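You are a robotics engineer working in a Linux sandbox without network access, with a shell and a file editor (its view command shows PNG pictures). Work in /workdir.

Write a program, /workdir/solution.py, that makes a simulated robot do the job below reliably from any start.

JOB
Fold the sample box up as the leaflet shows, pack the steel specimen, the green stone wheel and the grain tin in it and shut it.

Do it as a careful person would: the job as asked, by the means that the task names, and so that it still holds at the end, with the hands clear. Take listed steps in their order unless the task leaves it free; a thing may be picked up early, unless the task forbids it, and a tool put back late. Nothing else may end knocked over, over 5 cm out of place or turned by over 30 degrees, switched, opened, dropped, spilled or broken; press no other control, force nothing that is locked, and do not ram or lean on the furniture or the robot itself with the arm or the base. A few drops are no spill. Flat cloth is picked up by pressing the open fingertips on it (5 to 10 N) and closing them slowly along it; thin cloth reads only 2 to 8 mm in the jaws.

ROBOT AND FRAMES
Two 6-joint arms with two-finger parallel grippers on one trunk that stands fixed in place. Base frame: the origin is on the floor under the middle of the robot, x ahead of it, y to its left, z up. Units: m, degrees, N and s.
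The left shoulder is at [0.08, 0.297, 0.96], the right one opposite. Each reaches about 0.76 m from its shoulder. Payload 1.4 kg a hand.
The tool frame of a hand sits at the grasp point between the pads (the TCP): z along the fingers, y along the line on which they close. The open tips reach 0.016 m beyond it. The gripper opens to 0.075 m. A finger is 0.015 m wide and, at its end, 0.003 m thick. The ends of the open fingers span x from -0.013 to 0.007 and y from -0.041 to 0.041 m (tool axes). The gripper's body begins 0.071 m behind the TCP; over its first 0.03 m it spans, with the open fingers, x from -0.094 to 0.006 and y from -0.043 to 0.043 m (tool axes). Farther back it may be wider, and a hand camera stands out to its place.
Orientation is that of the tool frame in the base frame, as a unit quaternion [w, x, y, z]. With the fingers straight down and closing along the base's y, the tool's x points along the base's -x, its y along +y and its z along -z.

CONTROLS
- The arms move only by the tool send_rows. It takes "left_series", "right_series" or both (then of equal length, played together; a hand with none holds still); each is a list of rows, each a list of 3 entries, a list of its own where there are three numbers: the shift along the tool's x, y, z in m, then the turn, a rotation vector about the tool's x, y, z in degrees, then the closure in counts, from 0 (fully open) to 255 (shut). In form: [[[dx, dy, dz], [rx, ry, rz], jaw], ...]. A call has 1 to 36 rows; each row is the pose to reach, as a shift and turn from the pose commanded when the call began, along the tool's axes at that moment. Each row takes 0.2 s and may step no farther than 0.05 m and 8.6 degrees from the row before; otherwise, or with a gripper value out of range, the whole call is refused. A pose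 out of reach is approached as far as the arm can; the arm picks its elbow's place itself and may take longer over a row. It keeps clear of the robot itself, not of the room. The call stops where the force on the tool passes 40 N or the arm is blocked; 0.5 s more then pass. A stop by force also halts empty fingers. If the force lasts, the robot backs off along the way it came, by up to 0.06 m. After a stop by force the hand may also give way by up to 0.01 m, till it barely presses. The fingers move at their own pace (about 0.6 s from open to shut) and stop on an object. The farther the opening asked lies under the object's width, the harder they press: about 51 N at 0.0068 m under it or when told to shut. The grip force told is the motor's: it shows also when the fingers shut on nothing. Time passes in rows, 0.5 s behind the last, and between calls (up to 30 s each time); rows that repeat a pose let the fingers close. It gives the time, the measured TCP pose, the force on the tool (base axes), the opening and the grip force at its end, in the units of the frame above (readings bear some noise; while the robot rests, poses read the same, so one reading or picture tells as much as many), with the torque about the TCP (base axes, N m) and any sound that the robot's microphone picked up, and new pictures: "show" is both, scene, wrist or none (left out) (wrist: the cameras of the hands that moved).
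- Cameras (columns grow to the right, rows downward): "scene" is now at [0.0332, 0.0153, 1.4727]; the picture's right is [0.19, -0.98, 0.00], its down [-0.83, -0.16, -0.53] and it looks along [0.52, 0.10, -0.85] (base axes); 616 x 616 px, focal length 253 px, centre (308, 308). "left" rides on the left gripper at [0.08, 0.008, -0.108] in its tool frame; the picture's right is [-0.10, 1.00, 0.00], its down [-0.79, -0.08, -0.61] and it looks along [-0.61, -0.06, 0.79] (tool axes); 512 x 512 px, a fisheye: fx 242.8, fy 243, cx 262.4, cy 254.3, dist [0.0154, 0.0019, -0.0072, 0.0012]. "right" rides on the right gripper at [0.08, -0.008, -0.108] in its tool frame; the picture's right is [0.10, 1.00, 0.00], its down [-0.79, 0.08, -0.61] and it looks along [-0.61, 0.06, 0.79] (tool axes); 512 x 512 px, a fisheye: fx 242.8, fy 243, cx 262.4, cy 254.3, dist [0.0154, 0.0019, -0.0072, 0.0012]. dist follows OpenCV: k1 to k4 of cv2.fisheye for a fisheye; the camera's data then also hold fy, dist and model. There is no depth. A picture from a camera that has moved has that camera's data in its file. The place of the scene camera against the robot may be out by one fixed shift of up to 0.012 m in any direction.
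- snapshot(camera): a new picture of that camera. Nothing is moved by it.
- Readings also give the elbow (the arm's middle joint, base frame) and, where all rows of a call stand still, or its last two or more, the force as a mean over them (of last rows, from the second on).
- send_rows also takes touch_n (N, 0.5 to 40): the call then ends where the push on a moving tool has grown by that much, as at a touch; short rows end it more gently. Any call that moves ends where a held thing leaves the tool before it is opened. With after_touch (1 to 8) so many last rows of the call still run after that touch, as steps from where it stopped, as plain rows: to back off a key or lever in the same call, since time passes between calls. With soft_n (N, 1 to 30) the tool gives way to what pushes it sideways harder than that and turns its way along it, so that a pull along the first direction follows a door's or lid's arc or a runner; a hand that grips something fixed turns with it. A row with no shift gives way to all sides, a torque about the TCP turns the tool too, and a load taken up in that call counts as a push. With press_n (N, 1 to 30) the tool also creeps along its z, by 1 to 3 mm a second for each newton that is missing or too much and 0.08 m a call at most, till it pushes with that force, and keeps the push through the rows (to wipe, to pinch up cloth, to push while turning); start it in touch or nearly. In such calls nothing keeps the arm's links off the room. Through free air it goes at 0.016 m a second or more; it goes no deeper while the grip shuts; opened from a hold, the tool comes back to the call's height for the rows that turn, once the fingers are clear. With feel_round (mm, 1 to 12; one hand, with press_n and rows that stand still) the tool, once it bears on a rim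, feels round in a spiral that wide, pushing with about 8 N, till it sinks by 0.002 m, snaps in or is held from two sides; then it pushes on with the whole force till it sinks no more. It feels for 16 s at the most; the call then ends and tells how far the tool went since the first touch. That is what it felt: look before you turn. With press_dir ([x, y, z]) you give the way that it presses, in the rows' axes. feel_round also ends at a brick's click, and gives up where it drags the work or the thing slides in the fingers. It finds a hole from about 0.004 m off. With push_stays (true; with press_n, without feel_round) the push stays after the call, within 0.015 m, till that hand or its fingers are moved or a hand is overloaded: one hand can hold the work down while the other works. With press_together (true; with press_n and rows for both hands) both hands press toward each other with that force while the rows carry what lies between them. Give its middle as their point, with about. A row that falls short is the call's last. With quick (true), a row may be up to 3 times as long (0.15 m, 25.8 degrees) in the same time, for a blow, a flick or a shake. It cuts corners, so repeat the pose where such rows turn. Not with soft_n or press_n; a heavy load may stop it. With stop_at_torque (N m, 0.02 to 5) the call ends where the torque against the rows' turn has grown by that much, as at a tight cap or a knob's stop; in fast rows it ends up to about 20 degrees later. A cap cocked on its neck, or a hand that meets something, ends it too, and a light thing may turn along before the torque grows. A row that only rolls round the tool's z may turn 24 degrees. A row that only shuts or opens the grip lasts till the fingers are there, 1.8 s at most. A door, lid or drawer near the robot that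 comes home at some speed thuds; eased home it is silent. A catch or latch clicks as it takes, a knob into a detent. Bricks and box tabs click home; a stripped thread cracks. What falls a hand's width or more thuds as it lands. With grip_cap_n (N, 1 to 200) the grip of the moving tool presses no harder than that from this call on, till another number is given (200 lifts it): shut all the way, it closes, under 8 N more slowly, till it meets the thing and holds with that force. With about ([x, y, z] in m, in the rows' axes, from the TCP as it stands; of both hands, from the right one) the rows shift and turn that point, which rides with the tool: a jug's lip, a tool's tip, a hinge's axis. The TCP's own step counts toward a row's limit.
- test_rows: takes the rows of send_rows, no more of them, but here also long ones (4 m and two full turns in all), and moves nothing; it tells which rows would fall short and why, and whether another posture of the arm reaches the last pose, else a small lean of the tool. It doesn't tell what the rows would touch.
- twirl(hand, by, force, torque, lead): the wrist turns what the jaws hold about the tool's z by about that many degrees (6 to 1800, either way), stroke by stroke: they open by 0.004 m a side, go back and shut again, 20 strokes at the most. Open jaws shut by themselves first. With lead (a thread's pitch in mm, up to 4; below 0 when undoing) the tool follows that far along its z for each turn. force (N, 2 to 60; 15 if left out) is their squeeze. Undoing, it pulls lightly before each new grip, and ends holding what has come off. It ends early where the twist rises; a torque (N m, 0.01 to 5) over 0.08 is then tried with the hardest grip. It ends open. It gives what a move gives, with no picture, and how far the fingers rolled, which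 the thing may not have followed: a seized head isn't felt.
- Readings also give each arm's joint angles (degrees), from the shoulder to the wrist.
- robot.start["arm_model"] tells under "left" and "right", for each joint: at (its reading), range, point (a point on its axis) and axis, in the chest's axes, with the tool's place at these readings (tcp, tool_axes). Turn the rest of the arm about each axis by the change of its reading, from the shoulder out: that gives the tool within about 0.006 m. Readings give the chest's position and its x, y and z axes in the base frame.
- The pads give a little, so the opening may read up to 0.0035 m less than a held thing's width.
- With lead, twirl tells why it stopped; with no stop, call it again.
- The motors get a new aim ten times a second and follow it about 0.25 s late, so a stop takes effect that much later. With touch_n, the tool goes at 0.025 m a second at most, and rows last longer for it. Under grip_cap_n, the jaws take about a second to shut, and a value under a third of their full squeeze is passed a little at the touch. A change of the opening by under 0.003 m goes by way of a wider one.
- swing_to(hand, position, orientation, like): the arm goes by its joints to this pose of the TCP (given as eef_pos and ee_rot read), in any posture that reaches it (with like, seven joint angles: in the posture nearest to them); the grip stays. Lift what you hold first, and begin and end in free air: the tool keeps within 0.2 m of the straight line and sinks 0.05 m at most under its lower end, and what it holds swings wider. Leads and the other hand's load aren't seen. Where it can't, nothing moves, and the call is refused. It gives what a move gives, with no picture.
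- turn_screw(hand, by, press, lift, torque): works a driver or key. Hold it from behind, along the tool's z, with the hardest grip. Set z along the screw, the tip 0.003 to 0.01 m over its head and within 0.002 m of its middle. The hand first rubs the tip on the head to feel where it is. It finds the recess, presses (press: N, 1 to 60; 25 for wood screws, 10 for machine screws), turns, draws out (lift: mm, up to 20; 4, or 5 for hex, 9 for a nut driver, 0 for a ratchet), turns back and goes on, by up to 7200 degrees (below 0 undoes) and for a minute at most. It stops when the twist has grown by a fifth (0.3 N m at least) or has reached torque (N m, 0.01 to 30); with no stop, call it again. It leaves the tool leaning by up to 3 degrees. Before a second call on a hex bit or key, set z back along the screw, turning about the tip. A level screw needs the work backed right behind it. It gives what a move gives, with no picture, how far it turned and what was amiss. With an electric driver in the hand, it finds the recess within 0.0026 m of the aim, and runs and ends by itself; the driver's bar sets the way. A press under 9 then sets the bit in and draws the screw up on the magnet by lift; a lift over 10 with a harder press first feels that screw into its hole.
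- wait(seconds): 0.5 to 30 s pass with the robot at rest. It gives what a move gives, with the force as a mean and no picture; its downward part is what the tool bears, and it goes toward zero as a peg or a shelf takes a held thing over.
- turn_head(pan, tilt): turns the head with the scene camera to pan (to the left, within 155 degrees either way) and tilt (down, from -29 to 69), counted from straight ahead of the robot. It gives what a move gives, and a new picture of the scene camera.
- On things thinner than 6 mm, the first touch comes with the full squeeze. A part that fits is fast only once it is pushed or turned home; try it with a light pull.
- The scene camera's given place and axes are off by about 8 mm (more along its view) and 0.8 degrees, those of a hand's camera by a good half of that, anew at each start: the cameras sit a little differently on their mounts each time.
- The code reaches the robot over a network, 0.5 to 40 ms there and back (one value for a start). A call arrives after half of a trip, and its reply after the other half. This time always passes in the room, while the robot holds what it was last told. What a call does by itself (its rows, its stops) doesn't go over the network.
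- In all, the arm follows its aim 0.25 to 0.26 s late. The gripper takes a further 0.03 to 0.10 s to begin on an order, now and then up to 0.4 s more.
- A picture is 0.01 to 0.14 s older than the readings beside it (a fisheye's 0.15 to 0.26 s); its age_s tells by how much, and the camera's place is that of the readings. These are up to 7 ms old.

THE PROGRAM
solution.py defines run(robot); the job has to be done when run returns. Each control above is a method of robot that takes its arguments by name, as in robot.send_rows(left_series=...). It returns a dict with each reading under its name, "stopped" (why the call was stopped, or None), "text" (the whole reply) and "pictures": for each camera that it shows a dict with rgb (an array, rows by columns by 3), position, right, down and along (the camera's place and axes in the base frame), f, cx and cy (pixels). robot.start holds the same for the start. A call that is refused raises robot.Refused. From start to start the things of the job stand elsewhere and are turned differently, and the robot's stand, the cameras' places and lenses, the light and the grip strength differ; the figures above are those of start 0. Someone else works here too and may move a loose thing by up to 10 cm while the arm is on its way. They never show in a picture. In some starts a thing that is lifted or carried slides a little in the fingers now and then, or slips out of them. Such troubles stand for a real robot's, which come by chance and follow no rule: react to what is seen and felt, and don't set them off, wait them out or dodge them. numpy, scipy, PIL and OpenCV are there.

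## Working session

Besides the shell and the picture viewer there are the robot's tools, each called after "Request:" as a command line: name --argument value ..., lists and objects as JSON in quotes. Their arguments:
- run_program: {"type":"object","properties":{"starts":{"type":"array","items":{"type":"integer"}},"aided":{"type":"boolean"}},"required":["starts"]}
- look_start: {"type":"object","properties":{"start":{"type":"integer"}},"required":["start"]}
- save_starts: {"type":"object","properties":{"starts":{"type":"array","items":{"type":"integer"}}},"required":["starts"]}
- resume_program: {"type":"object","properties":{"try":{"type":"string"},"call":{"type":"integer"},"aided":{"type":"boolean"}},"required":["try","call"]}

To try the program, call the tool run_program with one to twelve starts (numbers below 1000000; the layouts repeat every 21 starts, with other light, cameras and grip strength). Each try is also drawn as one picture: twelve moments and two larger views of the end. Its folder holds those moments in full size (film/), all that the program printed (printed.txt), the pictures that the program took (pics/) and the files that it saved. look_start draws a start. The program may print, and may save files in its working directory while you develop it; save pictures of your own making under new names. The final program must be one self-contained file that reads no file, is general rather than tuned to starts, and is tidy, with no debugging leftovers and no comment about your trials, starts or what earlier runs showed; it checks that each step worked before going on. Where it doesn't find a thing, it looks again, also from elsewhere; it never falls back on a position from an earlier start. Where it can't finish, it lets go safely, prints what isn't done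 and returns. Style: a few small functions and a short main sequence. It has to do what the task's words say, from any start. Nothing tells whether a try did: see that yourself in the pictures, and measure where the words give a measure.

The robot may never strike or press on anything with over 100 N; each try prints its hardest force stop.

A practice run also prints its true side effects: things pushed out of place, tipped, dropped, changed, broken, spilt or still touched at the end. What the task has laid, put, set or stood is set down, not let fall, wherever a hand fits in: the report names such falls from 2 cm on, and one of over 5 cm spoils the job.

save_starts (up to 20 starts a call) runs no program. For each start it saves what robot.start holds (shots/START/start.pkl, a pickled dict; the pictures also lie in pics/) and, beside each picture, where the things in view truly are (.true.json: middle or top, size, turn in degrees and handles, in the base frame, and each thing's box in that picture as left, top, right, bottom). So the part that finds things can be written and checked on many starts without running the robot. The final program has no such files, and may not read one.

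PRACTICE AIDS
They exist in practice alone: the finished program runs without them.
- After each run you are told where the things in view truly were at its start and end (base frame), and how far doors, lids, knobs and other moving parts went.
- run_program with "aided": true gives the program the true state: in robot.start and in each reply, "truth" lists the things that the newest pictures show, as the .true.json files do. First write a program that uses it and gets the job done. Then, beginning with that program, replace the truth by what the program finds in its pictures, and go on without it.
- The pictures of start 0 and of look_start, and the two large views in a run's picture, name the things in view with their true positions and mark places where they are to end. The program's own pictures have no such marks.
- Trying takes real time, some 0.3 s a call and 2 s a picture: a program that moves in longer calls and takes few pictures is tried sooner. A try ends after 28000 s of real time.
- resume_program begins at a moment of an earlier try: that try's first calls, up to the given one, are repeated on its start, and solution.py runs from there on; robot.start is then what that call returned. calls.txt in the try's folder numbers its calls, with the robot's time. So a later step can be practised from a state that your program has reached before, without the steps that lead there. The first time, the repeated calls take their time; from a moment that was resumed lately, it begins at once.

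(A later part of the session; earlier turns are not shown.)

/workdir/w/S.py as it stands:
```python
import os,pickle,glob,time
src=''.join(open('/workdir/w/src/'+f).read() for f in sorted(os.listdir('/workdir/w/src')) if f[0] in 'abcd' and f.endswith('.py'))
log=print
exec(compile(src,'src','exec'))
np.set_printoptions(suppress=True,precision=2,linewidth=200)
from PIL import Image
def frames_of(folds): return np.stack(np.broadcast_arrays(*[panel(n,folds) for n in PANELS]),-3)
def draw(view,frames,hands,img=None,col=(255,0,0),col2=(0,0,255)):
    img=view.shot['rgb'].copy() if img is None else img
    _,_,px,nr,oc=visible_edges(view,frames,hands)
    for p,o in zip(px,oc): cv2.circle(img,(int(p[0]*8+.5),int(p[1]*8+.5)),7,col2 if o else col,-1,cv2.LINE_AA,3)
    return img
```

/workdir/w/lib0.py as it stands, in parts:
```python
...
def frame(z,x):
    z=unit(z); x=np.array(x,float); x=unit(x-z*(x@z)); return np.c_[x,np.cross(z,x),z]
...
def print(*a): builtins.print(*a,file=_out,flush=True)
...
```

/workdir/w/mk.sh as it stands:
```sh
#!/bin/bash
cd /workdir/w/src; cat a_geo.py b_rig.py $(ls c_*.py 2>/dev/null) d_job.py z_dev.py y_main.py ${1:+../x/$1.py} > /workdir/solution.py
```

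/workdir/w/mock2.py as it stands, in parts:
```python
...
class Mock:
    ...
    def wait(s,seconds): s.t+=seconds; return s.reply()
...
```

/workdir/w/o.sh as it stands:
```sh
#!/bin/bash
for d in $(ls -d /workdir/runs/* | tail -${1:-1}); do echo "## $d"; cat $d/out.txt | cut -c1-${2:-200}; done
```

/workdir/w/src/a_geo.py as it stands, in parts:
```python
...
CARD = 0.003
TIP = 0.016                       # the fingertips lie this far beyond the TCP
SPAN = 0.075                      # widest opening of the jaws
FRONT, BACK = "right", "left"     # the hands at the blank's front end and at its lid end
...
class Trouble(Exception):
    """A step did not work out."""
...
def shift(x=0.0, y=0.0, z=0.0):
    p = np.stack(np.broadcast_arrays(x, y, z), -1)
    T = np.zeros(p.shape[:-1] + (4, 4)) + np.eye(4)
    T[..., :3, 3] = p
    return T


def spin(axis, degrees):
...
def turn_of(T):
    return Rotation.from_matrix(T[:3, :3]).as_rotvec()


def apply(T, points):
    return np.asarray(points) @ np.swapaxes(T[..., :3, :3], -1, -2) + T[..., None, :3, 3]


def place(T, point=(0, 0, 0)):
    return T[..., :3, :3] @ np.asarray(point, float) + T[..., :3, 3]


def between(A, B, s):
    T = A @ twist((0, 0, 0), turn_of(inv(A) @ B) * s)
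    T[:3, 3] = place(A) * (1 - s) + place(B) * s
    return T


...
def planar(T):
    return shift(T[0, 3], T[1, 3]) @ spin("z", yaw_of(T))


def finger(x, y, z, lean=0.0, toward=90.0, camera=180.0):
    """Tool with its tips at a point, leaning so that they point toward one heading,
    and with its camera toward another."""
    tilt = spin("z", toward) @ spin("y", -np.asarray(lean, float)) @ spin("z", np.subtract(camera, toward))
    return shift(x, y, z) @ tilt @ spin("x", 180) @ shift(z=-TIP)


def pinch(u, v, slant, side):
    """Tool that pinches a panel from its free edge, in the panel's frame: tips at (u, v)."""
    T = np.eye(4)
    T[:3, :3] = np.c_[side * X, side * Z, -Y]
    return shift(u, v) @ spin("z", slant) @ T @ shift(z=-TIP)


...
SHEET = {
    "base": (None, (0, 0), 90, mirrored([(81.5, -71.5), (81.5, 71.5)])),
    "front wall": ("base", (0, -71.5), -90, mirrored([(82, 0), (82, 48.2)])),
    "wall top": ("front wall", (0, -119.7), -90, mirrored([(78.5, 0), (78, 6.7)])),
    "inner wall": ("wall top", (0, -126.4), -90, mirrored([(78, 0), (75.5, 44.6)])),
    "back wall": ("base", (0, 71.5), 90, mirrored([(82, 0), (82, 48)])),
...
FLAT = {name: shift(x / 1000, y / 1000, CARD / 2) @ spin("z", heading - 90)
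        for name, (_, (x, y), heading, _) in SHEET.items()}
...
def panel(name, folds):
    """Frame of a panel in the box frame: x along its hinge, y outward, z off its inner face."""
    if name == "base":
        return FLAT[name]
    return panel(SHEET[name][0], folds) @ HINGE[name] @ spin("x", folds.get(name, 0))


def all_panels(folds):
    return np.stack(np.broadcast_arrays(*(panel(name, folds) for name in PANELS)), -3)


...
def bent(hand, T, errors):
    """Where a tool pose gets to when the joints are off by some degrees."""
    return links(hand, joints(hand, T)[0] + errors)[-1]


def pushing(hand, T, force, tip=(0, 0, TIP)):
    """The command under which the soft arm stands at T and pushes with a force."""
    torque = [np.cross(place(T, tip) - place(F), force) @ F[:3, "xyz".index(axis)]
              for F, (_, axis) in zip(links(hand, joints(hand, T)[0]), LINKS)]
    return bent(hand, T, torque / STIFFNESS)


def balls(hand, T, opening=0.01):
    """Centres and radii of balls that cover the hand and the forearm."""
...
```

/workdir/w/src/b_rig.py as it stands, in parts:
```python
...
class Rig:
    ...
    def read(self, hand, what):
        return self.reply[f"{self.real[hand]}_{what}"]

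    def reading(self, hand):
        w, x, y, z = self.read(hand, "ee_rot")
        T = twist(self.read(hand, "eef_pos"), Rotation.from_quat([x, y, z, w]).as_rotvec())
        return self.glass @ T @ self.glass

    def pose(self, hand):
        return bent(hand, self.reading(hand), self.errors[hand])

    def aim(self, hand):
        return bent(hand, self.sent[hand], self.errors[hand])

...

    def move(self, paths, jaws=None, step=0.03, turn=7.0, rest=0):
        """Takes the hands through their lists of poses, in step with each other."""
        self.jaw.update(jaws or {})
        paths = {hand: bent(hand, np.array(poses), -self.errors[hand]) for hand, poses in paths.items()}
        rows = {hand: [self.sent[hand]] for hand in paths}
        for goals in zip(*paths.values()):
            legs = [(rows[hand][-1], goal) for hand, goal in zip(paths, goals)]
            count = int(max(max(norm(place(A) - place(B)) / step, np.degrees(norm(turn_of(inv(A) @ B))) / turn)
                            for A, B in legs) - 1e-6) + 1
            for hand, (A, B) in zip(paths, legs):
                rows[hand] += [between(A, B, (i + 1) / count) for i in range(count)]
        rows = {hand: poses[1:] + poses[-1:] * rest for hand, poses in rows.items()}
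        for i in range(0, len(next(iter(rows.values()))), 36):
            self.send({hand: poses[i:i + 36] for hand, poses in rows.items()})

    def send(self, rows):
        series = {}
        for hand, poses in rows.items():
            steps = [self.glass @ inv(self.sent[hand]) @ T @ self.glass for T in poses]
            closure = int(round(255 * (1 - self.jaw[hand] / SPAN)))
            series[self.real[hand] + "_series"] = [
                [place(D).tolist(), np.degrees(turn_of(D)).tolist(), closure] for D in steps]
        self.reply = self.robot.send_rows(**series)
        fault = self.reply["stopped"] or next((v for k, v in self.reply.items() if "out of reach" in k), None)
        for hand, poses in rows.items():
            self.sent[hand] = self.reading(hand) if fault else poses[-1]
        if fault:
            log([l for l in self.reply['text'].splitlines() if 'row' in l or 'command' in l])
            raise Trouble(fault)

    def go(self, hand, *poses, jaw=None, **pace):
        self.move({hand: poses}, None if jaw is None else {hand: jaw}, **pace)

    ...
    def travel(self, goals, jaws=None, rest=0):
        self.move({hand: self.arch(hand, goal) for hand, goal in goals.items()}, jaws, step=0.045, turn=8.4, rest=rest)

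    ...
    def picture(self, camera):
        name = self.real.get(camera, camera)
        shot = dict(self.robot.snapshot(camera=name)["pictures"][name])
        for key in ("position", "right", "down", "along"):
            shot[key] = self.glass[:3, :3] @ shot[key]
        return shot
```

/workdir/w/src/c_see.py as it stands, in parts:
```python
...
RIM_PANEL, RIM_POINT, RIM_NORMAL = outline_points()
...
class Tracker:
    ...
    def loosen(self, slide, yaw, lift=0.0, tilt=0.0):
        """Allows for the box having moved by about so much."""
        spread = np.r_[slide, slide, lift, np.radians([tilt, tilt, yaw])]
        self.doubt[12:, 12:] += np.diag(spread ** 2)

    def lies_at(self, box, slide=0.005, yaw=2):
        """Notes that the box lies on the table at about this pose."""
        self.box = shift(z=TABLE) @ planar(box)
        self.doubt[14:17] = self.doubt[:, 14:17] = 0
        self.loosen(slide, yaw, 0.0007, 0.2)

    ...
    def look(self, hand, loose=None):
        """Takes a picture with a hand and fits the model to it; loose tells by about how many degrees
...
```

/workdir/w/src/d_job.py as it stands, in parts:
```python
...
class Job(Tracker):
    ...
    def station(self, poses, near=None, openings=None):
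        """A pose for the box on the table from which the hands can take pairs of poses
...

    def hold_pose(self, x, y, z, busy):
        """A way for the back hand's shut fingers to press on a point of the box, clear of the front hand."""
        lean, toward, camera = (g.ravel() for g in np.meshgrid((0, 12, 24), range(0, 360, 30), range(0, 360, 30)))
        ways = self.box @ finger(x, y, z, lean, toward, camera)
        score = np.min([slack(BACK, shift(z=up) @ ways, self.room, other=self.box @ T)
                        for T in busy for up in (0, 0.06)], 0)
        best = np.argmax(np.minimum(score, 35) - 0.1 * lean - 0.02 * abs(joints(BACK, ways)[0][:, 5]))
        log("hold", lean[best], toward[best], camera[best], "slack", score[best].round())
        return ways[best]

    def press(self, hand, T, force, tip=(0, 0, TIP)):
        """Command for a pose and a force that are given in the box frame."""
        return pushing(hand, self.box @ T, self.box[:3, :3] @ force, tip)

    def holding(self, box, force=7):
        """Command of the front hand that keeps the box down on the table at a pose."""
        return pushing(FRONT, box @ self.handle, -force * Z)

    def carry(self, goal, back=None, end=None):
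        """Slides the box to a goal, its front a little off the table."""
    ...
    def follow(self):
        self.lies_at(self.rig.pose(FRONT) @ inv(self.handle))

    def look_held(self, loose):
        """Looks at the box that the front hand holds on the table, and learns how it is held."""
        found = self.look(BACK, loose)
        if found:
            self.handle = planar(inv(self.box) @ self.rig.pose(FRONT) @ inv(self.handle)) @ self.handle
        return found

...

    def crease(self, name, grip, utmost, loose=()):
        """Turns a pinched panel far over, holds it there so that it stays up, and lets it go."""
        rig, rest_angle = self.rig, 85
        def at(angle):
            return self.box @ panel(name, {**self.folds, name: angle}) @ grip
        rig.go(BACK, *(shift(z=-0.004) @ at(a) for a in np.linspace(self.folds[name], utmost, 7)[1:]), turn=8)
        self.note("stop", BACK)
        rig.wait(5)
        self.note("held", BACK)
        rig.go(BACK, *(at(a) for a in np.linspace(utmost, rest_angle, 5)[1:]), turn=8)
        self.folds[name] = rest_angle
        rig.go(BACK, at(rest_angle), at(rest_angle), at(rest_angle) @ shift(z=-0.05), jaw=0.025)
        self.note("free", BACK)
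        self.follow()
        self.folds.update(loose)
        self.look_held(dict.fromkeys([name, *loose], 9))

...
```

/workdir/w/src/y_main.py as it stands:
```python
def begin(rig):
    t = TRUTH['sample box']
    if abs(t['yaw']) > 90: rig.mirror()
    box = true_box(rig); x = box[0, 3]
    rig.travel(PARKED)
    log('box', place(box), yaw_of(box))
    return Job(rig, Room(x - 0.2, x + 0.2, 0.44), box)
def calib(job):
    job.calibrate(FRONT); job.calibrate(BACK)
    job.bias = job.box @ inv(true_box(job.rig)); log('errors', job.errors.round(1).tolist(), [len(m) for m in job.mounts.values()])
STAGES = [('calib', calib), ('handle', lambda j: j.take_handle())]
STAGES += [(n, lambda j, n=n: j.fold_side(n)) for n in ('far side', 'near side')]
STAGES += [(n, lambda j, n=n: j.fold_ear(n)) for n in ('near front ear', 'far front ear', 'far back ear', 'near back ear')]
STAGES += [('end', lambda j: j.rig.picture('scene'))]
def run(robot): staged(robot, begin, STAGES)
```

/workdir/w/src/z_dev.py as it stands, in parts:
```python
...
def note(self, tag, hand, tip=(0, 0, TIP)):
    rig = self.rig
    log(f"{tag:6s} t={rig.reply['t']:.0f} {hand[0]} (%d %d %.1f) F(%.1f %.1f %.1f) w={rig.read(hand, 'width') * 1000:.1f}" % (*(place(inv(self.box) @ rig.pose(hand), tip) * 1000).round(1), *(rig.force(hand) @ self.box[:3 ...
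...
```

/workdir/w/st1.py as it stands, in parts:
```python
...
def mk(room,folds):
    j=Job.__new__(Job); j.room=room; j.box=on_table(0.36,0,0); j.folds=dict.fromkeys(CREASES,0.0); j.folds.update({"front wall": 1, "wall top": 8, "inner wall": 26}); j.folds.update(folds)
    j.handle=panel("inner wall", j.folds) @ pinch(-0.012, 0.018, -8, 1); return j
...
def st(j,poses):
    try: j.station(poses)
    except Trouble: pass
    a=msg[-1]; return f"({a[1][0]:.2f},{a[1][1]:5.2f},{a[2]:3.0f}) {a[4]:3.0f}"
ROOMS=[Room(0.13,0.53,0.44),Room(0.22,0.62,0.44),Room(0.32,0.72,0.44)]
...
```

```bash
cd /workdir/w; cat > st2.py <<'E'
from st1 import *
for name,side,first in (('far front ear',1,20),('far front ear',1,35),('near front ear',1,-10),('near front ear',1,20)):
    up = 1 if name in ("far front ear", "near back ear") else -1
    for sl in (75,82,90,98,105):
        grip = pinch(up * -0.002, 0.033, up * sl, side); out=[]
        for room in ROOMS:
            j=mk(room,{'far side':85,'near side':85})
            at=lambda a: panel(name,{**j.folds,name:a})@grip
            tips=(0,0,TIP); sc=shift(*(place(at(-12),tips)-place(at(first),tips)))@at(first)
            out.append(st(j,[(j.handle,at(a)) for a in (first,50,100,143)]+[(j.handle,sc),(j.handle,sc@shift(z=-0.04)),(j.handle,at(85)@shift(z=-0.04))]))
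        print(name,first,sl,*out)
for name in ('far side','near side'):
  s=1 if name[0]=='f' else -1
  for first in (46,56):
    for sl in (15,28,40):
        grip = pinch(0.022 * s, 0.024, sl * s, -s); out=[]
        lift = shift(y=0.29) @ spin("x", -10) @ shift(y=-0.29); hang=shift(z=0.038) @ spin("x", -13)
        for room in ROOMS:
            j=mk(room,{'far side':85} if s<0 else {})
            at=lambda a: panel(name,{**j.folds,name:a})@grip
            tips=(0,0,TIP); sc=shift(*(place(at(0),tips)-place(at(first),tips)))@at(first)
            out.append(st(j,[(lift@j.handle,hang@T) for T in (sc,sc@shift(z=-0.045),at(first))]))
            out.append(st(j,[(j.handle, at(a), a <= 140) for a in (90, 120, 140, 152)] + [(None, at(85) @ shift(z=-0.05))]))
        print(name,first,sl,*out)
E
python3 st2.py
```

```text
far front ear 20 75 (0.37,-0.01,-14)  -1 (0.40,-0.01,-35)  -0 (0.34,-0.01, -7)  -0
far front ear 20 82 (0.32, 0.05, -0)   2 (0.32, 0.05, -0)   2 (0.35, 0.08, -0)   2
far front ear 20 90 (0.35, 0.14, -0)  19 (0.35, 0.14, -0)  19 (0.37, 0.14, -0)  17
far front ear 20 98 (0.31, 0.14, -0)  19 (0.31, 0.14, -0)  19 (0.35, 0.14, -0)   8
far front ear 20 105 (0.28, 0.14,  7)  15 (0.28, 0.14,  7)  15 (0.38,-0.01,  7)  -0
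far front ear 35 75 (0.37,-0.01,-14)  -1 (0.34, 0.02, -0)  -2 (0.34,-0.01, -7)  -0
far front ear 35 82 (0.31, 0.05, -0)   9 (0.31, 0.05, -0)   9 (0.35, 0.11, -0)   9
far front ear 35 90 (0.31, 0.14, -0)  27 (0.31, 0.14, -0)  27 (0.35, 0.14,-14)  18
far front ear 35 98 (0.28, 0.14,  7)  25 (0.28, 0.14,  7)  25 (0.35, 0.14, -0)   8
far front ear 35 105 (0.26, 0.14, 14)  22 (0.28, 0.14, 21)  20 (0.37, 0.02, -0)  -1
near front ear -10 75 (0.37,-0.01,-14)  -1 (0.40,-0.01,-35)  -0 (0.34,-0.01, -7)  -0
near front ear -10 82 (0.36, 0.00, -0)   3 (0.36, 0.00, -0)   3 (0.36, 0.00, -0)   3
near front ear -10 90 (0.37, 0.02, -7)  21 (0.37, 0.02, -7)  21 (0.37, 0.02, -7)  21
near front ear -10 98 (0.38, 0.14, -0)  28 (0.40, 0.02,-14)  31 (0.40, 0.02,-14)  31
near front ear -10 105 (0.40, 0.11, -0)  21 (0.41, 0.02,-14)  30 (0.41, 0.02,-14)  30
near front ear 20 75 (0.37,-0.01,-14)  -1 (0.40,-0.01,-35)  -0 (0.34,-0.01, -7)  -0
near front ear 20 82 (0.35, 0.05,-14)   3 (0.37, 0.02,-21)   4 (0.37, 0.02,-21)   4
near front ear 20 90 (0.37, 0.08, -7)  21 (0.37, 0.02,-14)  21 (0.37, 0.02,-14)  21
near front ear 20 98 (0.38, 0.14, -0)  28 (0.40, 0.02,-14)  31 (0.40, 0.02,-14)  31
near front ear 20 105 (0.40, 0.11, -0)  21 (0.41, 0.02,-14)  30 (0.41, 0.02,-14)  30
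far side 46 15 (0.26,-0.01, 35)  32 (0.37, 0.02,  7)  25 (0.29,-0.01, 35)  27 (0.37, 0.02, 14)  31 (0.34,-0.01, -7)  -0 (0.38, 0.05, 14)  30
far side 46 28 (0.28,-0.07, 28)  29 (0.37,-0.04, -0)  24 (0.32,-0.01, 28)  29 (0.38,-0.01, 14)  33 (0.37,-0.01, 28)   6 (0.38,-0.01, 14)  30
far side 46 40 (0.26,-0.10, 28)  27 (0.37,-0.13, -0)  31 (0.35,-0.01, 21)  21 (0.41,-0.07, 14)  30 (0.38, 0.02, 28)  21 (0.41,-0.07, 14)  30
far side 56 15 (0.28,-0.01, 28)  35 (0.37, 0.02,  7)  25 (0.29,-0.01, 28)  31 (0.37, 0.02, 14)  31 (0.37, 0.02, 28)   5 (0.38, 0.05, 14)  30
far side 56 28 (0.31,-0.01, 28)  32 (0.37,-0.04, -0)  24 (0.34,-0.01, 21)  31 (0.38,-0.01, 14)  33 (0.38, 0.02, 28)  21 (0.38,-0.01, 14)  30
far side 56 40 (0.31,-0.04, 28)  31 (0.37,-0.13, -0)  31 (0.34,-0.01, 28)  29 (0.41,-0.07, 14)  30 (0.40,-0.01, 21)  27 (0.41,-0.07, 14)  30
near side 46 15 (0.43,-0.01,  7)   5 (0.32, 0.05, 21)  14 (0.47,-0.01, -0)  34 (0.34,-0.01, 28)  26 (0.47,-0.01, -0)  34 (0.37,-0.01, 28)   6
near side 46 28 (0.37,-0.01,-14)  -1 (0.34,-0.01, 14)  24 (0.49,-0.07,  7)  28 (0.34,-0.01, 14)  24 (0.49,-0.10, -0)  30 (0.38, 0.02, 21)  24
near side 46 40 (0.37,-0.01,-14)  -1 (0.37, 0.02,  7)  22 (0.49,-0.19, -0)  15 (0.37, 0.02,  7)  22 (0.47,-0.10,-28)  30 (0.38,-0.01,  7)  21
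near side 56 15 (0.41,-0.01,  7)  21 (0.32, 0.05, 21)  14 (0.43,-0.01, -0)  31 (0.34,-0.01, 28)  26 (0.43,-0.01, -0)  31 (0.37,-0.01, 28)   6
near side 56 28 (0.41,-0.01,  7)  14 (0.34,-0.01, 14)  24 (0.46,-0.04, -0)  30 (0.34,-0.01, 14)  24 (0.46,-0.04, -0)  30 (0.38, 0.02, 21)  24
near side 56 40 (0.43,-0.19,  7)   7 (0.37, 0.02,  7)  22 (0.47,-0.07, -0)  30 (0.37, 0.02,  7)  22 (0.47,-0.07, -0)  30 (0.38,-0.01,  7)  21
```

```bash
cd /workdir/w; python3 - <<'E'
p='src/d_job.py'; s=open(p).read()
a=s.index('    def crease(')
s=s[:a]+'''    def at(self, name, grip, angle=None):
        """Pose of a hand that grips a panel which is folded to an angle, in the box frame."""
        return panel(name, self.folds if angle is None else {**self.folds, name: angle}) @ grip

    def scoop(self, name, grip, first, deeper=0.0):
        """Open jaws round a panel, turned so that their closing folds it to a first angle."""
        T, tips = self.at(name, grip, first), (0, 0, TIP)
        return shift(*(place(self.at(name, shift(y=-deeper) @ grip), tips) - place(T, tips))) @ T

    def check_pinch(self, hand, name):
        self.note("pinch", hand)
        if self.rig.read(hand, "width") < 0.001:
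            raise Trouble(f"the {name} is not in the fingers")

    def crease(self, name, grip, utmost, loose=()):
        """Turns a pinched panel far over, holds it there so that it stays up, and lets it go."""
        rig, rest_angle = self.rig, 85
        def way(start, end, count):
            return [self.box @ self.at(name, grip, angle) for angle in np.linspace(start, end, count + 1)[1:]]
        rig.go(BACK, *(shift(z=-0.004) @ T for T in way(self.folds[name], utmost, 6)), turn=8)
        self.note("stop", BACK)
        rig.wait(5)
        self.note("held", BACK)
        rig.go(BACK, *way(utmost, rest_angle, 4), turn=8)
        self.folds[name] = rest_angle
        rig.go(BACK, rig.aim(BACK), rig.aim(BACK), rig.aim(BACK) @ shift(z=-0.05), jaw=0.025)
        self.note("free", BACK)
        self.follow()
        self.folds.update(loose)
        self.look_held(dict.fromkeys([name, *loose], 9))

    def raise_panel(self, name, grip, lift, hang, sag):
        """Lifts the box so that the back hand can pinch a panel that lies flat, and folds that up.
        While the front hand is lifted by one transform, the box hangs at another, its creases sagging."""
        rig, first, flat = self.rig, 56, dict(self.folds)
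        end_poses = [(self.handle, self.at(name, grip, a), a <= 140) for a in (90, 120, 140, 152)]
        end_poses += [(None, self.at(name, grip, 85) @ shift(z=-0.05))]
        self.folds.update(sag)
        scoop = self.scoop(name, grip, first, 0.013)
        far_off = hang @ scoop @ shift(z=-0.05)
        begin = self.station([(lift @ self.handle, T) for T in (far_off, hang @ scoop, hang @ self.at(name, grip, first))])
        end = self.station(end_poses, begin)
        rig.travel({BACK: shift(z=0.06) @ begin @ far_off}, {BACK: 0.07})
        self.carry(begin, begin @ far_off, begin @ lift @ self.handle)
        self.box = begin @ hang
        self.loosen(0.005, 2, 0.006, 2)
        self.look(BACK, dict.fromkeys(sag, 3))
        scoop = self.box @ self.scoop(name, grip, first, 0.013)
        rig.go(BACK, scoop @ shift(z=-0.04), scoop, step=0.02)
        self.note("gape", BACK)
        rig.go(BACK, self.box @ self.at(name, grip, first), jaw=0, step=0.007, rest=1)
        self.check_pinch(BACK, name)
        hung, goal = self.box, end @ planar(inv(begin @ hang) @ self.box)
        self.folds = flat
        shares = (0.33, 0.67, 1)
        rig.move({FRONT: [*(between(begin @ lift, end, s) @ self.handle for s in shares[:-1]), self.holding(end)],
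                  BACK: [between(hung, goal, s) @ self.at(name, grip, first + (75 - first) * s) for s in shares]})
        self.lies_at(goal)
        self.note("down", BACK)
        self.folds[name] = 75

    def fold_side(self, name):
        s = 1 if name.startswith("far") else -1
        lift = shift(y=0.29) @ spin("x", -10) @ shift(y=-0.29)
        sag = {"back wall": 4, "lid": 4, "front wall": 10, "wall top": 5, "inner wall": 17}
        grip = pinch(0.022 * s, 0.03, 26 * s, -s)
        self.raise_panel(name, grip, lift, shift(z=0.04) @ spin("x", -13), sag)
        self.crease(name, grip, 152, {name.replace("side", end + " ear"): -10 for end in ("front", "back")})

    def set_inner_crease(self):
        """Bends the inner wall far up and back again. Its spring then keeps the front wall down, under the ears."""
        def turned(degrees):
            hinge = FLAT["inner wall"]
            return self.box @ hinge @ spin("x", degrees) @ inv(hinge) @ self.handle
        rig = self.rig
        rig.travel({BACK: shift(y=0.1, z=0.05) @ rig.aim(BACK)})
        rig.go(FRONT, *(pushing(FRONT, turned(a), -14 * Z) for a in (0, 20, 40, 60, 80)), turn=8)
        self.note("bent", FRONT)
        rig.wait(2)
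        rig.go(FRONT, *(pushing(FRONT, turned(a), -8 * Z) for a in (60, 40, 20, 0)), turn=8)
        self.note("back", FRONT)
        self.folds.update({"front wall": -4, "wall top": -8, "inner wall": 46})

    def fold_ear(self, name):
        rig = self.rig
        up = 1 if name in ("far front ear", "near back ear") else -1
        slant, first = {"far front ear": (90, 30), "near front ear": (96, 10),
                        "far back ear": (85, 10), "near back ear": (85, 10)}[name]
        grip = pinch(up * -0.002, 0.033, up * slant, 1 if "front" in name else -1)
        above = self.scoop(name, grip, first) @ shift(z=-0.04)
        goal = self.station([(self.handle, self.at(name, grip, a)) for a in (first, 50, 100, 143)]
                            + [(self.handle, T) for T in (above, self.at(name, grip, 85) @ shift(z=-0.04))])
        rig.go(BACK, shift(z=0.02) @ rig.aim(BACK))
        self.carry(goal, shift(z=0.015) @ goal @ above)
        rig.go(BACK, goal @ above, jaw=0.045)
        self.look_held({name: 6, SHEET[name][0]: 3})
        rig.go(BACK, self.box @ self.scoop(name, grip, first), step=0.02)
        self.note("gape", BACK)
        rig.go(BACK, self.box @ self.at(name, grip, first), jaw=0, step=0.008, rest=2)
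        self.check_pinch(BACK, name)
        rig.go(BACK, *(shift(z=0.008) @ self.box @ self.at(name, grip, a) for a in (first, 40)), turn=5)
        self.note("over", BACK)
        self.folds[name] = 40
        self.crease(name, grip, 143)
'''
open(p,'w').write(s)
p='src/y_main.py'; s=open(p).read()
s=s.replace('''STAGES += [(n, lambda j, n=n: j.fold_ear(n)) for n in ('near front ear', 'far front ear', 'far back ear', 'near back ear')]
''','''STAGES += [(n, lambda j, n=n: j.fold_ear(n)) for n in ('near back ear', 'far back ear')]
STAGES += [('set', lambda j: j.set_inner_crease())]
STAGES += [(n, lambda j, n=n: j.fold_ear(n)) for n in ('near front ear', 'far front ear')]
''')
open(p,'w').write(s)
E
./mk.sh; python3 mock2.py 18
```

```text
box [0.359 0.009 0.74 ] 5.0
==== calib (call 1)
errors [[0.0, 0.0, 0.0, 0.0, 0.0, 0.0], [0.0, 0.0, 0.0, 0.0, 0.0, 0.0]] [0, 0]
==== handle (call 23)
hold 12 240 180 slack 36.0
==== far side (call 43)
station [0.32 0.02] 21.0 slack 23.0
station [0.38 0.02] 7.0 slack 25.0
==== near side (call 54)
station [ 0.425 -0.01 ] 7.0 slack 28.0
station [ 0.335 -0.07 ] 14.0 slack 21.0
==== near back ear (call 65)
station [ 0.365 -0.01 ] -14.0 slack 24.0
==== far back ear (call 77)
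station [ 0.335 -0.01 ] -7.0 slack 24.0
==== set (call 89)
==== near front ear (call 93)
station [0.38 0.02] -7.0 slack 23.0
==== far front ear (call 105)
station [0.32 0.11] -0.0 slack 22.0
==== end (call 117)
mock time 204 calls 118
```

Request:
resume_program --try "037_start18" --call 46 --aided true

```text
start 18: the program crashed; ended at 76 s after 0 calls; force stops 0; side effects: sample box inner is still touched; picture: runs/038_start18/film.png
truly, at the start (base frame, m): sample box middle [0.359, 0.009, 0.741], turned 5.0 degrees; steel specimen middle [0.538, -0.221, 0.75], turned 108.0 degrees; sample box inside top [0.359, 0.011, 0.743], turned 5.0 degrees; green stone wheel middle [0.395, -0.275, 0.749], turned 56.0 degrees; grain tin middle [0.439, 0.456, 0.749], turned 141.0 degrees; sample box inner wall middle [0.372, -0.14, 0.741], turned to 0.0 degrees (shut 90.0, open 0.0); sample box lid middle [0.344, 0.195, 0.741], turned to 0.0 degrees (shut 90.0, open 0.0); sample box wall top middle [0.37, -0.113, 0.741], turned to -0.0 degrees (shut 90.0, open 0.0); sample box back wall middle [0.352, 0.105, 0.741], turned to -0.0 degrees (shut 90.0, open 0.0); sample box front wall middle [0.367, -0.086, 0.741], turned to -0.0 degrees (shut 90.0, open 0.0); sample box right lid wing middle [0.439, 0.206, 0.741], turned to 0.0 degrees (shut 90.0, open 0.0); sample box right back ear middle [0.457, 0.113, 0.741], turned to 0.0 degrees (shut 90.0, open 0.0); sample box left lid wing middle [0.249, 0.19, 0.741], turned to 0.0 degrees (shut 90.0, open 0.0); sample box lid flap middle [0.337, 0.281, 0.741], turned to 0.0 degrees (shut 90.0, open 0.0); sample box left front ear middle [0.262, -0.096, 0.741], turned to -0.0 degrees (shut 90.0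, open 0.0); sample box left back ear middle [0.246, 0.096, 0.741], turned to 0.0 degrees (shut 90.0, open 0.0)
truly, at the end (base frame, m): sample box middle [0.36, 0.008, 0.742], turned 5.0 degrees; steel specimen middle [0.538, -0.221, 0.75], turned 108.0 degrees; sample box inside top [0.36, 0.01, 0.743], turned 5.0 degrees; green stone wheel middle [0.395, -0.275, 0.749], turned 56.0 degrees; grain tin middle [0.439, 0.456, 0.749], turned 141.0 degrees; sample box inner wall middle [0.374, -0.137, 0.756], turned to 24.2 degrees (shut 90.0, open 0.0); sample box wall top middle [0.372, -0.115, 0.742], turned to 10.5 degrees (shut 90.0, open 0.0); sample box front wall middle [0.369, -0.087, 0.742], turned to 0.1 degrees (shut 90.0, open 0.0); sample box back wall middle [0.351, 0.103, 0.742], turned to -0.1 degrees (shut 90.0, open 0.0); sample box right front ear middle [0.474, -0.079, 0.742], turned to 0.1 degrees (shut 90.0, open 0.0); sample box left front ear middle [0.264, -0.099, 0.742], turned to 0.1 degrees (shut 90.0, open 0.0); sample box left back ear middle [0.246, 0.093, 0.742], turned to 0.2 degrees (shut 90.0, open 0.0); sample box left side middle [0.255, -0.002, 0.742], turned to 0.1 degrees (shut 90.0, open 0.0); sample box right back ear middle [0.456, 0.113, 0.742], turned to 0.2 degrees (shut 90.0, open 0.0); sample box right side middle [0.465, 0.018, 0.742], turned to 0.1 degrees (shut 90.0, open 0.0); sample box lid middle [0.342, 0.193, 0.742], turned to -0.1 degrees (shut 90.0, open 0.0)
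truly, parts that move: sample box inner wall turns from 90 (shut) to 0 (open) degrees: 0 at the start, 0 to 24.5 on the way, 24.2 at the end; sample box lid turns from 90 (shut) to 0 (open) degrees: 0 at the start, -0.1 to 0 on the way, -0.1 at the end; sample box wall top turns from 90 (shut) to 0 (open) degrees: -0 at the start, -0 to 11.1 on the way, 10.5 at the end; sample box back wall turns from 90 (shut) to 0 (open) degrees: -0 at the start, -0.1 to 0.1 on the way, -0.1 at the end; sample box front wall turns from 90 (shut) to 0 (open) degrees: -0 at the start, -0.1 to 20.9 on the way, 0.1 at the end; sample box right lid wing turns from 90 (shut) to 0 (open) degrees: 0 at the start, 0 to 0 on the way, 0 at the end; sample box right back ear turns from 90 (shut) to 0 (open) degrees: 0 at the start, 0 to 0.2 on the way, 0.2 at the end; sample box left lid wing turns from 90 (shut) to 0 (open) degrees: 0 at the start, 0 to 0 on the way, 0 at the end
no checkpoint
```

```bash
cd /workdir/w; ./o.sh
```

```text
## /workdir/runs/038_start18
```

Request:
resume_program --try "037_start18" --call 47 --aided true

```text
start 18: the program ran to its end; ended at 233 s after 83 calls; force stops 0; side effects: sample box inner is still touched; picture: runs/039_start18/film.png
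truly, at the start (base frame, m): sample box middle [0.359, 0.009, 0.741], turned 5.0 degrees; steel specimen middle [0.538, -0.221, 0.75], turned 108.0 degrees; sample box inside top [0.359, 0.011, 0.743], turned 5.0 degrees; green stone wheel middle [0.395, -0.275, 0.749], turned 56.0 degrees; grain tin middle [0.439, 0.456, 0.749], turned 141.0 degrees; sample box inner wall middle [0.372, -0.14, 0.741], turned to 0.0 degrees (shut 90.0, open 0.0); sample box lid middle [0.344, 0.195, 0.741], turned to 0.0 degrees (shut 90.0, open 0.0); sample box wall top middle [0.37, -0.113, 0.741], turned to -0.0 degrees (shut 90.0, open 0.0); sample box back wall middle [0.352, 0.105, 0.741], turned to -0.0 degrees (shut 90.0, open 0.0); sample box front wall middle [0.367, -0.086, 0.741], turned to -0.0 degrees (shut 90.0, open 0.0); sample box right lid wing middle [0.439, 0.206, 0.741], turned to 0.0 degrees (shut 90.0, open 0.0); sample box right back ear middle [0.457, 0.113, 0.741], turned to 0.0 degrees (shut 90.0, open 0.0); sample box left lid wing middle [0.249, 0.19, 0.741], turned to 0.0 degrees (shut 90.0, open 0.0); sample box lid flap middle [0.337, 0.281, 0.741], turned to 0.0 degrees (shut 90.0, open 0.0); sample box left front ear middle [0.262, -0.096, 0.741], turned to -0.0 degrees (shut 90.0, open 0.0); sample box left back ear middle [0.246, 0.096, 0.741], turned to 0.0 degrees (shut 90.0, open 0.0)
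truly, at the end (base frame, m): sample box middle [0.349, 0.109, 0.742], turned -7.0 degrees; steel specimen middle [0.538, -0.221, 0.75], turned 108.0 degrees; sample box inside top [0.35, 0.111, 0.743], turned -7.0 degrees; green stone wheel middle [0.395, -0.275, 0.749], turned 56.0 degrees; grain tin middle [0.439, 0.456, 0.749], turned 141.0 degrees; sample box inner wall middle [0.331, -0.035, 0.756], turned to 38.5 degrees (shut 90.0, open 0.0); sample box wall top middle [0.334, -0.013, 0.741], turned to -2.1 degrees (shut 90.0, open 0.0); sample box front wall middle [0.337, 0.014, 0.742], turned to 0.5 degrees (shut 90.0, open 0.0); sample box right front ear middle [0.394, 0.03, 0.768], turned to 82.0 degrees (shut 90.0, open 0.0); sample box left front ear middle [0.285, 0.044, 0.769], turned to 82.2 degrees (shut 90.0, open 0.0); sample box right side middle [0.432, 0.098, 0.766], turned to 85.7 degrees (shut 90.0, open 0.0); sample box right back ear middle [0.415, 0.173, 0.768], turned to 83.2 degrees (shut 90.0, open 0.0); sample box left side middle [0.265, 0.12, 0.766], turned to 82.6 degrees (shut 90.0, open 0.0); sample box left back ear middle [0.301, 0.187, 0.77], turned to 82.8 degrees (shut 90.0, open 0.0); sample box back wall middle [0.362, 0.204, 0.742], turned to -0.7 degrees (shut 90.0, open 0.0); sample box lid middle [0.373, 0.294, 0.742], turned to 0.1 degrees (shut 90.0, open 0.0)
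truly, parts that move: sample box inner wall turns from 90 (shut) to 0 (open) degrees: 0 at the start, 0 to 110 on the way, 38.5 at the end; sample box lid turns from 90 (shut) to 0 (open) degrees: 0 at the start, -0.1 to 4.9 on the way, 0.1 at the end; sample box wall top turns from 90 (shut) to 0 (open) degrees: -0 at the start, -2.2 to 10.5 on the way, -2.1 at the end; sample box back wall turns from 90 (shut) to 0 (open) degrees: -0 at the start, -0.8 to 5 on the way, -0.7 at the end; sample box front wall turns from 90 (shut) to 0 (open) degrees: -0 at the start, -3.8 to 15.5 on the way, 0.5 at the end; sample box right lid wing turns from 90 (shut) to 0 (open) degrees: 0 at the start, 0 to 0.6 on the way, 0.6 at the end; sample box right back ear turns from 90 (shut) to 0 (open) degrees: 0 at the start, -26.1 to 143.2 on the way, 83.2 at the end; sample box left lid wing turns from 90 (shut) to 0 (open) degrees: 0 at the start, 0 to 0.6 on the way, 0.5 at the end
```

```bash
cd /workdir/w; ./o.sh
```

```text
## /workdir/runs/039_start18
==== far side (call 48)
station [ 0.305 -0.01 ] 14.0 slack 22.0
station [ 0.365 -0.04 ] 14.0 slack 22.0
look051 l 101/27 d(8 -2 -6|-1 -1 1) F:10/10 T:5/5 I:17/16 B:4/4 lid:4/4 box(-6 8) y-1 z39 t13 Eb=1 F=10 T=5 I=16 B=4 lid=4 
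gape   t=85 l (100 -23 4.9) F(0.5 0.0 0.2) w=69.3 box(-6 8) y-1 z39 t13 eb=1 
pinch  t=87 l (95 -23 25.2) F(0.3 -0.1 1.1) w=2.3 box(-11 3) y0 z31 t13 S=54 Ef=-3 F=16 T=4 I=14 B=5 lid=5 
down   t=88 l (84 -21 37.6) F(0.2 2.1 2.3) w=2.1 box(-12 -2) y1 z1 t1 S=72 Ef=-2 F=1 T=9 I=27 B=-1 lid=-0 
stop   t=92 l (54 -26 27.4) F(-5.6 4.6 7.4) w=3.9 box(0 -10) y-2 z0 t0 S=142 Ef=-8 ef=1 Eb=-6 
held   t=97 l (52 -26 23.8) F(-3.9 2.8 4.5) w=2.9 box(0 -10) y-2 z0 t0 S=148 Ef=-26 Eb=-26 
free   t=101 l (87 -2 70.9) F(0.1 0.1 -0.2) w=25.2 box(-1 -9) y-1 z1 t0 S=85 Ef=-9 Eb=-10 
look059 l 224/3 d(11 -4 0|-0 -0 -0) S:85/85 Ef:-8/-9 Eb:-9/-10 box(-4 0) y0 z1 t0 
==== near side (call 60)
station [ 0.41 -0.04] 14.0 slack 22.0
station [ 0.335 -0.07 ] 14.0 slack 21.0
look063 l 147/11 d(-5 2 4|-1 -1 0) F:10/9 T:5/5 I:17/18 B:4/4 lid:4/4 box(-4 9) y-1 z40 t13 F=9 T=5 I=18 B=4 lid=4 
gape   t=108 l (-100 -20 1.2) F(0.3 0.7 1.1) w=70.0 box(-5 10) y-1 z39 t13 
pinch  t=110 l (-99 -20 23.2) F(0.0 0.3 -0.3) w=2.2 box(-3 7) y-1 z36 t13 s=54 Ef=-11 ef=-3 F=11 lid=5 
down   t=112 l (-84 -24 35.2) F(0.7 -0.7 0.6) w=2.2 box(5 -2) y-1 z1 t0 s=73 ef=-1 F=-1 T=9 I=27 B=0 lid=-0 
stop   t=114 l (-51 -25 23.1) F(-2.8 3.6 2.7) w=3.9 box(0 -3) y0 z1 t0 s=142 ef=-7 eb=-7 B=-1 
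held   t=120 l (-50 -25 20.1) F(-1.0 0.1 1.0) w=2.2 box(0 -3) y0 z0 t0 s=147 ef=-24 eb=-25 
free   t=124 l (-85 -4 75.6) F(0.8 -2.2 0.0) w=25.2 box(0 -3) y0 z1 t0 s=85 ef=-9 eb=-10 F=0 
look071 l 169/7 d(-2 3 0|-0 -0 0) s:84/85 ef:-9/-9 eb:-11/-10 box(-2 -1) y0 z1 t0 
==== near back ear (call 72)
station [ 0.365 -0.01 ] -14.0 slack 24.0
look076 l 214/5 d(-5 -3 0|0 -0 0) s:83/84 eb:-8/-10 box(2 3) y0 z1 t0 
gape   t=134 l (-88 101 29.4) F(-0.1 0.7 1.0) w=45.2 box(2 3) y0 z1 t0 
pinch  t=135 l (-81 101 29.9) F(-0.3 -0.1 0.3) w=2.1 box(-1 4) y1 z1 t1 eb=10 
over   t=137 l (-65 96 35.8) F(-0.0 -0.0 -1.8) w=2.1 box(0 4) y0 z3 t1 eb=38 
stop   t=141 l (-64 44 31.4) F(-0.7 1.9 4.6) w=2.1 box(0 4) y1 z1 t0 eb=143 
held   t=147 l (-64 44 31.4) F(-0.5 2.4 3.4) w=2.1 box(0 4) y1 z1 t0 
free   t=150 l (-55 70 78.4) F(0.2 -0.3 -0.1) w=25.0 box(0 4) y1 z1 t0 eb=83 
look084 l 317/6 d(-3 3 0|0 0 0) eb:84/83 box(4 0) y0 z1 t0 
==== far back ear (call 85)
station [ 0.35 -0.01] -7.0 slack 22.0
look089 l 247/4 d(7 -1 0|0 0 -1) S:85/83 Eb:-8/-9 box(-2 0) y0 z1 t0 Ef=-10 
gape   t=157 l (89 102 31.2) F(-1.2 0.8 -0.6) w=45.3 box(-2 0) y0 z1 t0 
pinch  t=159 l (80 101 32.5) F(0.1 -1.6 -0.1) w=1.8 box(1 1) y-1 z0 t0 Eb=10 
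over   t=161 l (63 93 34.9) F(1.4 -0.2 -0.1) w=1.8 box(1 1) y-1 z1 t0 Eb=40 
stop   t=165 l (64 41 33.5) F(-2.0 2.9 2.5) w=1.8 box(1 1) y-1 z0 t0 Eb=143 
held   t=171 l (63 40 33.7) F(-1.5 1.0 1.3) w=1.8 box(1 1) y-1 z0 t0 
free   t=174 l (50 71 77.6) F(0.5 1.0 -0.6) w=24.7 box(1 1) y-1 z1 t0 Eb=83 
look097 l 274/10 d(-2 1 0|0 -0 -0) Eb:83/83 box(0 0) y0 z1 t0 
==== set (call 98)
bent   t=180 r (5 -120 11.0) F(0.2 -2.8 10.8) w=1.9 box(0 -2) y0 z1 t0 T=5 I=110 
back   t=185 r (2 -143 7.0) F(-0.3 -0.3 6.0) w=1.9 box(-6 -4) y1 z1 t0 T=-2 I=39 
==== near front ear (call 103)
station [0.38 0.02] -7.0 slack 22.0
look107 l 181/6 d(1 -4 0|-0 0 1) T:-7/-2 I:46/39 s:83/84 ef:-9/-9 box(-2 2) y0 z1 t0 
gape   t=192 l (-89 -98 28.6) F(-1.5 1.8 0.5) w=44.8 box(-2 2) y0 z1 t0 
pinch  t=193 l (-79 -98 29.3) F(0.3 1.1 -0.1) w=2.1 box(-4 3) y0 z1 t0 ef=10 
over   t=195 l (-65 -91 35.2) F(1.2 0.0 -1.0) w=2.1 box(-4 3) y0 z5 t0 ef=39 F=-4 I=42 
stop   t=199 l (-67 -38 30.3) F(-0.4 0.9 4.1) w=2.1 box(-4 3) y0 z2 t1 ef=142 F=2 I=38 
held   t=205 l (-67 -38 30.3) F(0.3 0.5 3.4) w=2.1 box(-4 3) y0 z2 t1 
free   t=208 l (-61 -68 79.6) F(0.1 -0.1 -0.9) w=25.0 box(-4 4) y0 z1 t0 ef=82 F=0 
look115 l 296/16 d(-2 1 0|-0 -0 -0) T:-7/-2 I:46/38 ef:83/82 box(0 2) y0 z1 t0 
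==== far front ear (call 116)
station [0.335 0.11 ] -7.0 slack 22.0
look120 l 243/6 d(1 0 0|-0 0 0) T:-7/-2 I:46/39 S:87/85 Ef:-10/-10 box(-1 2) y-1 z1 t0 
gape   t=216 l (89 -99 28.6) F(3.4 -1.8 0.1) w=44.9 box(-1 2) y-1 z1 t0 
pinch  t=217 l (70 -96 31.1) F(1.2 -0.9 1.3) w=1.8 box(4 2) y-1 z1 t0 Ef=28 F=-1 B=0 
over   t=218 l (64 -92 33.9) F(0.0 -0.2 -1.3) w=1.8 box(4 2) y-1 z3 t1 Ef=38 F=-4 I=42 
stop   t=222 l (66 -42 30.2) F(0.6 0.5 1.4) w=1.8 box(4 2) y-1 z2 t1 Ef=141 F=1 I=39 B=-1 
held   t=228 l (66 -42 30.2) F(1.4 -0.0 2.4) w=1.8 box(3 2) y-1 z2 t1 
free   t=232 l (51 -68 75.0) F(-1.3 -0.1 -0.3) w=25.0 box(3 2) y-1 z1 t0 Ef=82 
look128 l 221/9 d(-1 2 0|-0 -0 -0) T:-7/-2 I:46/39 Ef:87/82 box(0 0) y0 z1 t0 
==== end (call 129)
```

```bash
cd /workdir/w; python3 - <<'E'
p='src/b_rig.py'; s=open(p).read()
a=s.index('    def move('); b=s.index('        self.reply = self.robot.send_rows')
s=s[:a]+'''    def move(self, paths, jaws=None, step=0.03, turn=7.0, rest=0):
        """Takes the hands through their lists of poses, in step with each other. A hand's entry
        in jaws is one opening for the whole way, or one for each pose."""
        rows = {hand: [(self.sent[hand], self.jaw[hand])] for hand in paths}
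        goals = [zip(bent(hand, np.array(poses), -self.errors[hand]),
                     np.broadcast_to((jaws or {}).get(hand, self.jaw[hand]), len(poses)))
                 for hand, poses in paths.items()]
        for goal in zip(*goals):
            legs = [(rows[hand][-1][0], B, jaw) for hand, (B, jaw) in zip(paths, goal)]
            count = int(max(max(norm(place(A) - place(B)) / step, np.degrees(norm(turn_of(inv(A) @ B))) / turn)
                            for A, B, _ in legs) - 1e-6) + 1
            for hand, (A, B, jaw) in zip(paths, legs):
                rows[hand] += [(between(A, B, (i + 1) / count), jaw) for i in range(count)]
        rows = {hand: found[1:] + found[-1:] * rest for hand, found in rows.items()}
        for i in range(0, len(next(iter(rows.values()))), 36):
            self.send({hand: found[i:i + 36] for hand, found in rows.items()})

    def send(self, rows):
        series = {}
        for hand, found in rows.items():
            steps = [(self.glass @ inv(self.sent[hand]) @ T @ self.glass, jaw) for T, jaw in found]
            series[self.real[hand] + "_series"] = [
                [place(D).tolist(), np.degrees(turn_of(D)).tolist(), int(round(255 * (1 - jaw / SPAN)))]
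                for D, jaw in steps]
'''+s[b:]
s=s.replace('''        for hand, poses in rows.items():
            self.sent[hand] = self.reading(hand) if fault else poses[-1]
''','''        for hand, found in rows.items():
            self.sent[hand], self.jaw[hand] = self.reading(hand) if fault else found[-1][0], found[-1][1]
''')
open(p,'w').write(s)

p='src/d_job.py'; s=open(p).read()
s=s.replace('''                        for T in busy for up in (0, 0.06)], 0)
''','''                        for T in busy for up in (0, 0.06)] + [self.off_box(BACK, ways, 0.006) + 15], 0)
''')
s=s.replace("np.meshgrid((0, 12, 24), range","np.meshgrid((0, 12, 22, 32), range")
s=s.replace('''    def hold_pose(self''','''    def off_box(self, hand, T, opening):
        """How many millimetres a hand keeps from the edges of the box."""
        frames = self.box @ all_panels(self.folds)[RIM_PANEL[::3]]
        rim = apply(frames, RIM_POINT[::3, None])[:, 0]
        centres, radii = balls(hand, T, opening)
        return 1000 * (norm(centres[..., None, :] - rim, axis=-1).min(-1) - radii).min(-1)

    def hold_pose(self''')
s+='''
    def wall(self, angles):
        """Frame of the inner wall for angles of the three front creases."""
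        return panel("inner wall", dict(zip(("front wall", "wall top", "inner wall"), angles)))

    def raise_front(self):
        """While the back hand presses on the base, the front hand stands the front wall up."""
        rig = self.rig
        grip = inv(self.wall((0, -2, 38))) @ self.handle
        up = [(0, 0, 38), (20, 3, 40), (45, 3, 40), (70, 0, 40), (88, 0, 40)]
        busy = [self.wall(a) @ grip for a in up[2:]] + [finger(0, y, z) for y, z in ((-0.15, 0.07), (-0.06, 0.05), (-0.068, 0.015))]
        goal = self.station([(T, finger(0, 0.035, CARD, 28, -90)) for T in busy] + [(self.handle, None)])
        rig.go(BACK, shift(z=0.02) @ rig.aim(BACK))
        before, self.box = self.box, goal
        hold = self.hold_pose(0, 0.035, CARD, busy)
        self.box = before
        self.carry(goal, shift(z=0.07) @ hold)
        self.look_held({})
        hold = self.box @ inv(goal) @ hold
        rig.go(BACK, shift(z=0.06) @ hold, jaw=0)
        rig.go(BACK, hold, pushing(BACK, hold, -16 * Z), step=0.02)
        self.hold = hold
        self.note("hold", BACK)
        def lifted(angles, force):
            return self.press(FRONT, self.wall(angles) @ grip, force * panel("front wall", {"front wall": angles[0]})[:3, 2])
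        for a, f in zip(up, (0, 2.2, 2.8, 3.2, 3.5)):
            rig.go(FRONT, lifted(a, f), turn=8)
            self.note("up", FRONT)
        rig.wait(3)
        rig.go(FRONT, lifted((70, 0, 40), 1.7), lifted((50, 2, 42), 0))
        self.note("back", FRONT)
        rig.go(FRONT, rig.aim(FRONT), rig.aim(FRONT), rig.aim(FRONT) @ shift(z=-0.045), jaw=0.025)
        self.note("free", FRONT)
        self.folds.update({"front wall": 50, "wall top": 2, "inner wall": 42})
        rig.go(FRONT, self.box @ finger(0, -0.17, 0.11), jaw=0.06)
        self.loosen(0.002, 1)
        self.look(FRONT, {"front wall": 7, "wall top": 4, "inner wall": 7})

    def roll_over(self):
        rig = self.rig
        def pusher(angles, opening, force):
            W = self.wall(angles)
            x, y, z = place(W, (0, 0.03, -CARD / 2))
            tip = (0, opening / 2, TIP)
            return self.press(FRONT, finger(x, y - opening / 2 - 0.002, z), force * W[:3, 2], tip)
        F, T, I = (self.folds[name] for name in ("front wall", "wall top", "inner wall"))
        start = pusher((F, T, I), 0.06, 0)
        rig.go(FRONT, self.box @ shift(y=-0.015) @ inv(self.box) @ start, start, step=0.02)
        self.note("start", FRONT, (0, 0.03, TIP))
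        for angles, opening, force in (((70, T + 3, I + 3), 0.06, 1.5), ((90, T + 8, I + 8), 0.06, 3), ((90, 25, 50), 0.06, 4),
                                       ((90, 35, 58), 0.06, 4.5), ((90, 50, 68), 0.054, 5), ((90, 62, 76), 0.036, 5)):
            rig.go(FRONT, pusher(angles, opening, force), jaw=opening, step=0.012)
            self.note("push", FRONT, (0, opening / 2, TIP))
        rig.go(FRONT, self.press(FRONT, finger(0, -0.064, 0.022), (0, 0, -5)), self.press(FRONT, finger(0, -0.068, 0.018), (0, 0, -4)), jaw=(0.018, 0), rest=3)
        self.note("shut", FRONT)
        rig.picture(BACK); rig.picture(FRONT)
        rig.go(FRONT, self.box @ finger(0, -0.068, 0.018), jaw=0.03, rest=2)
        self.note("open", FRONT)
'''
open(p,'w').write(s)
p='src/y_main.py'; s=open(p).read()
s=s.replace('''STAGES += [('end',''','''STAGES += [('end', lambda j: j.raise_front()), ('roll', lambda j: j.roll_over())]
STAGES += [('end2',''')
open(p,'w').write(s)
E
./mk.sh; python3 mock2.py 18 | tail -12
```

```text
station [ 0.365 -0.01 ] -14.0 slack 24.0
==== far back ear (call 77)
station [ 0.335 -0.01 ] -7.0 slack 24.0
==== set (call 89)
==== near front ear (call 93)
station [0.38 0.02] -7.0 slack 23.0
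==== far front ear (call 105)
station [0.32 0.11] -0.0 slack 22.0
==== end (call 117)
station [0.305 0.11 ] -0.0 slack -1.0
TROUBLE no room to work on the box ['line 825, in raise_front', 'line 597, in station']
mock time 204 calls 118
```

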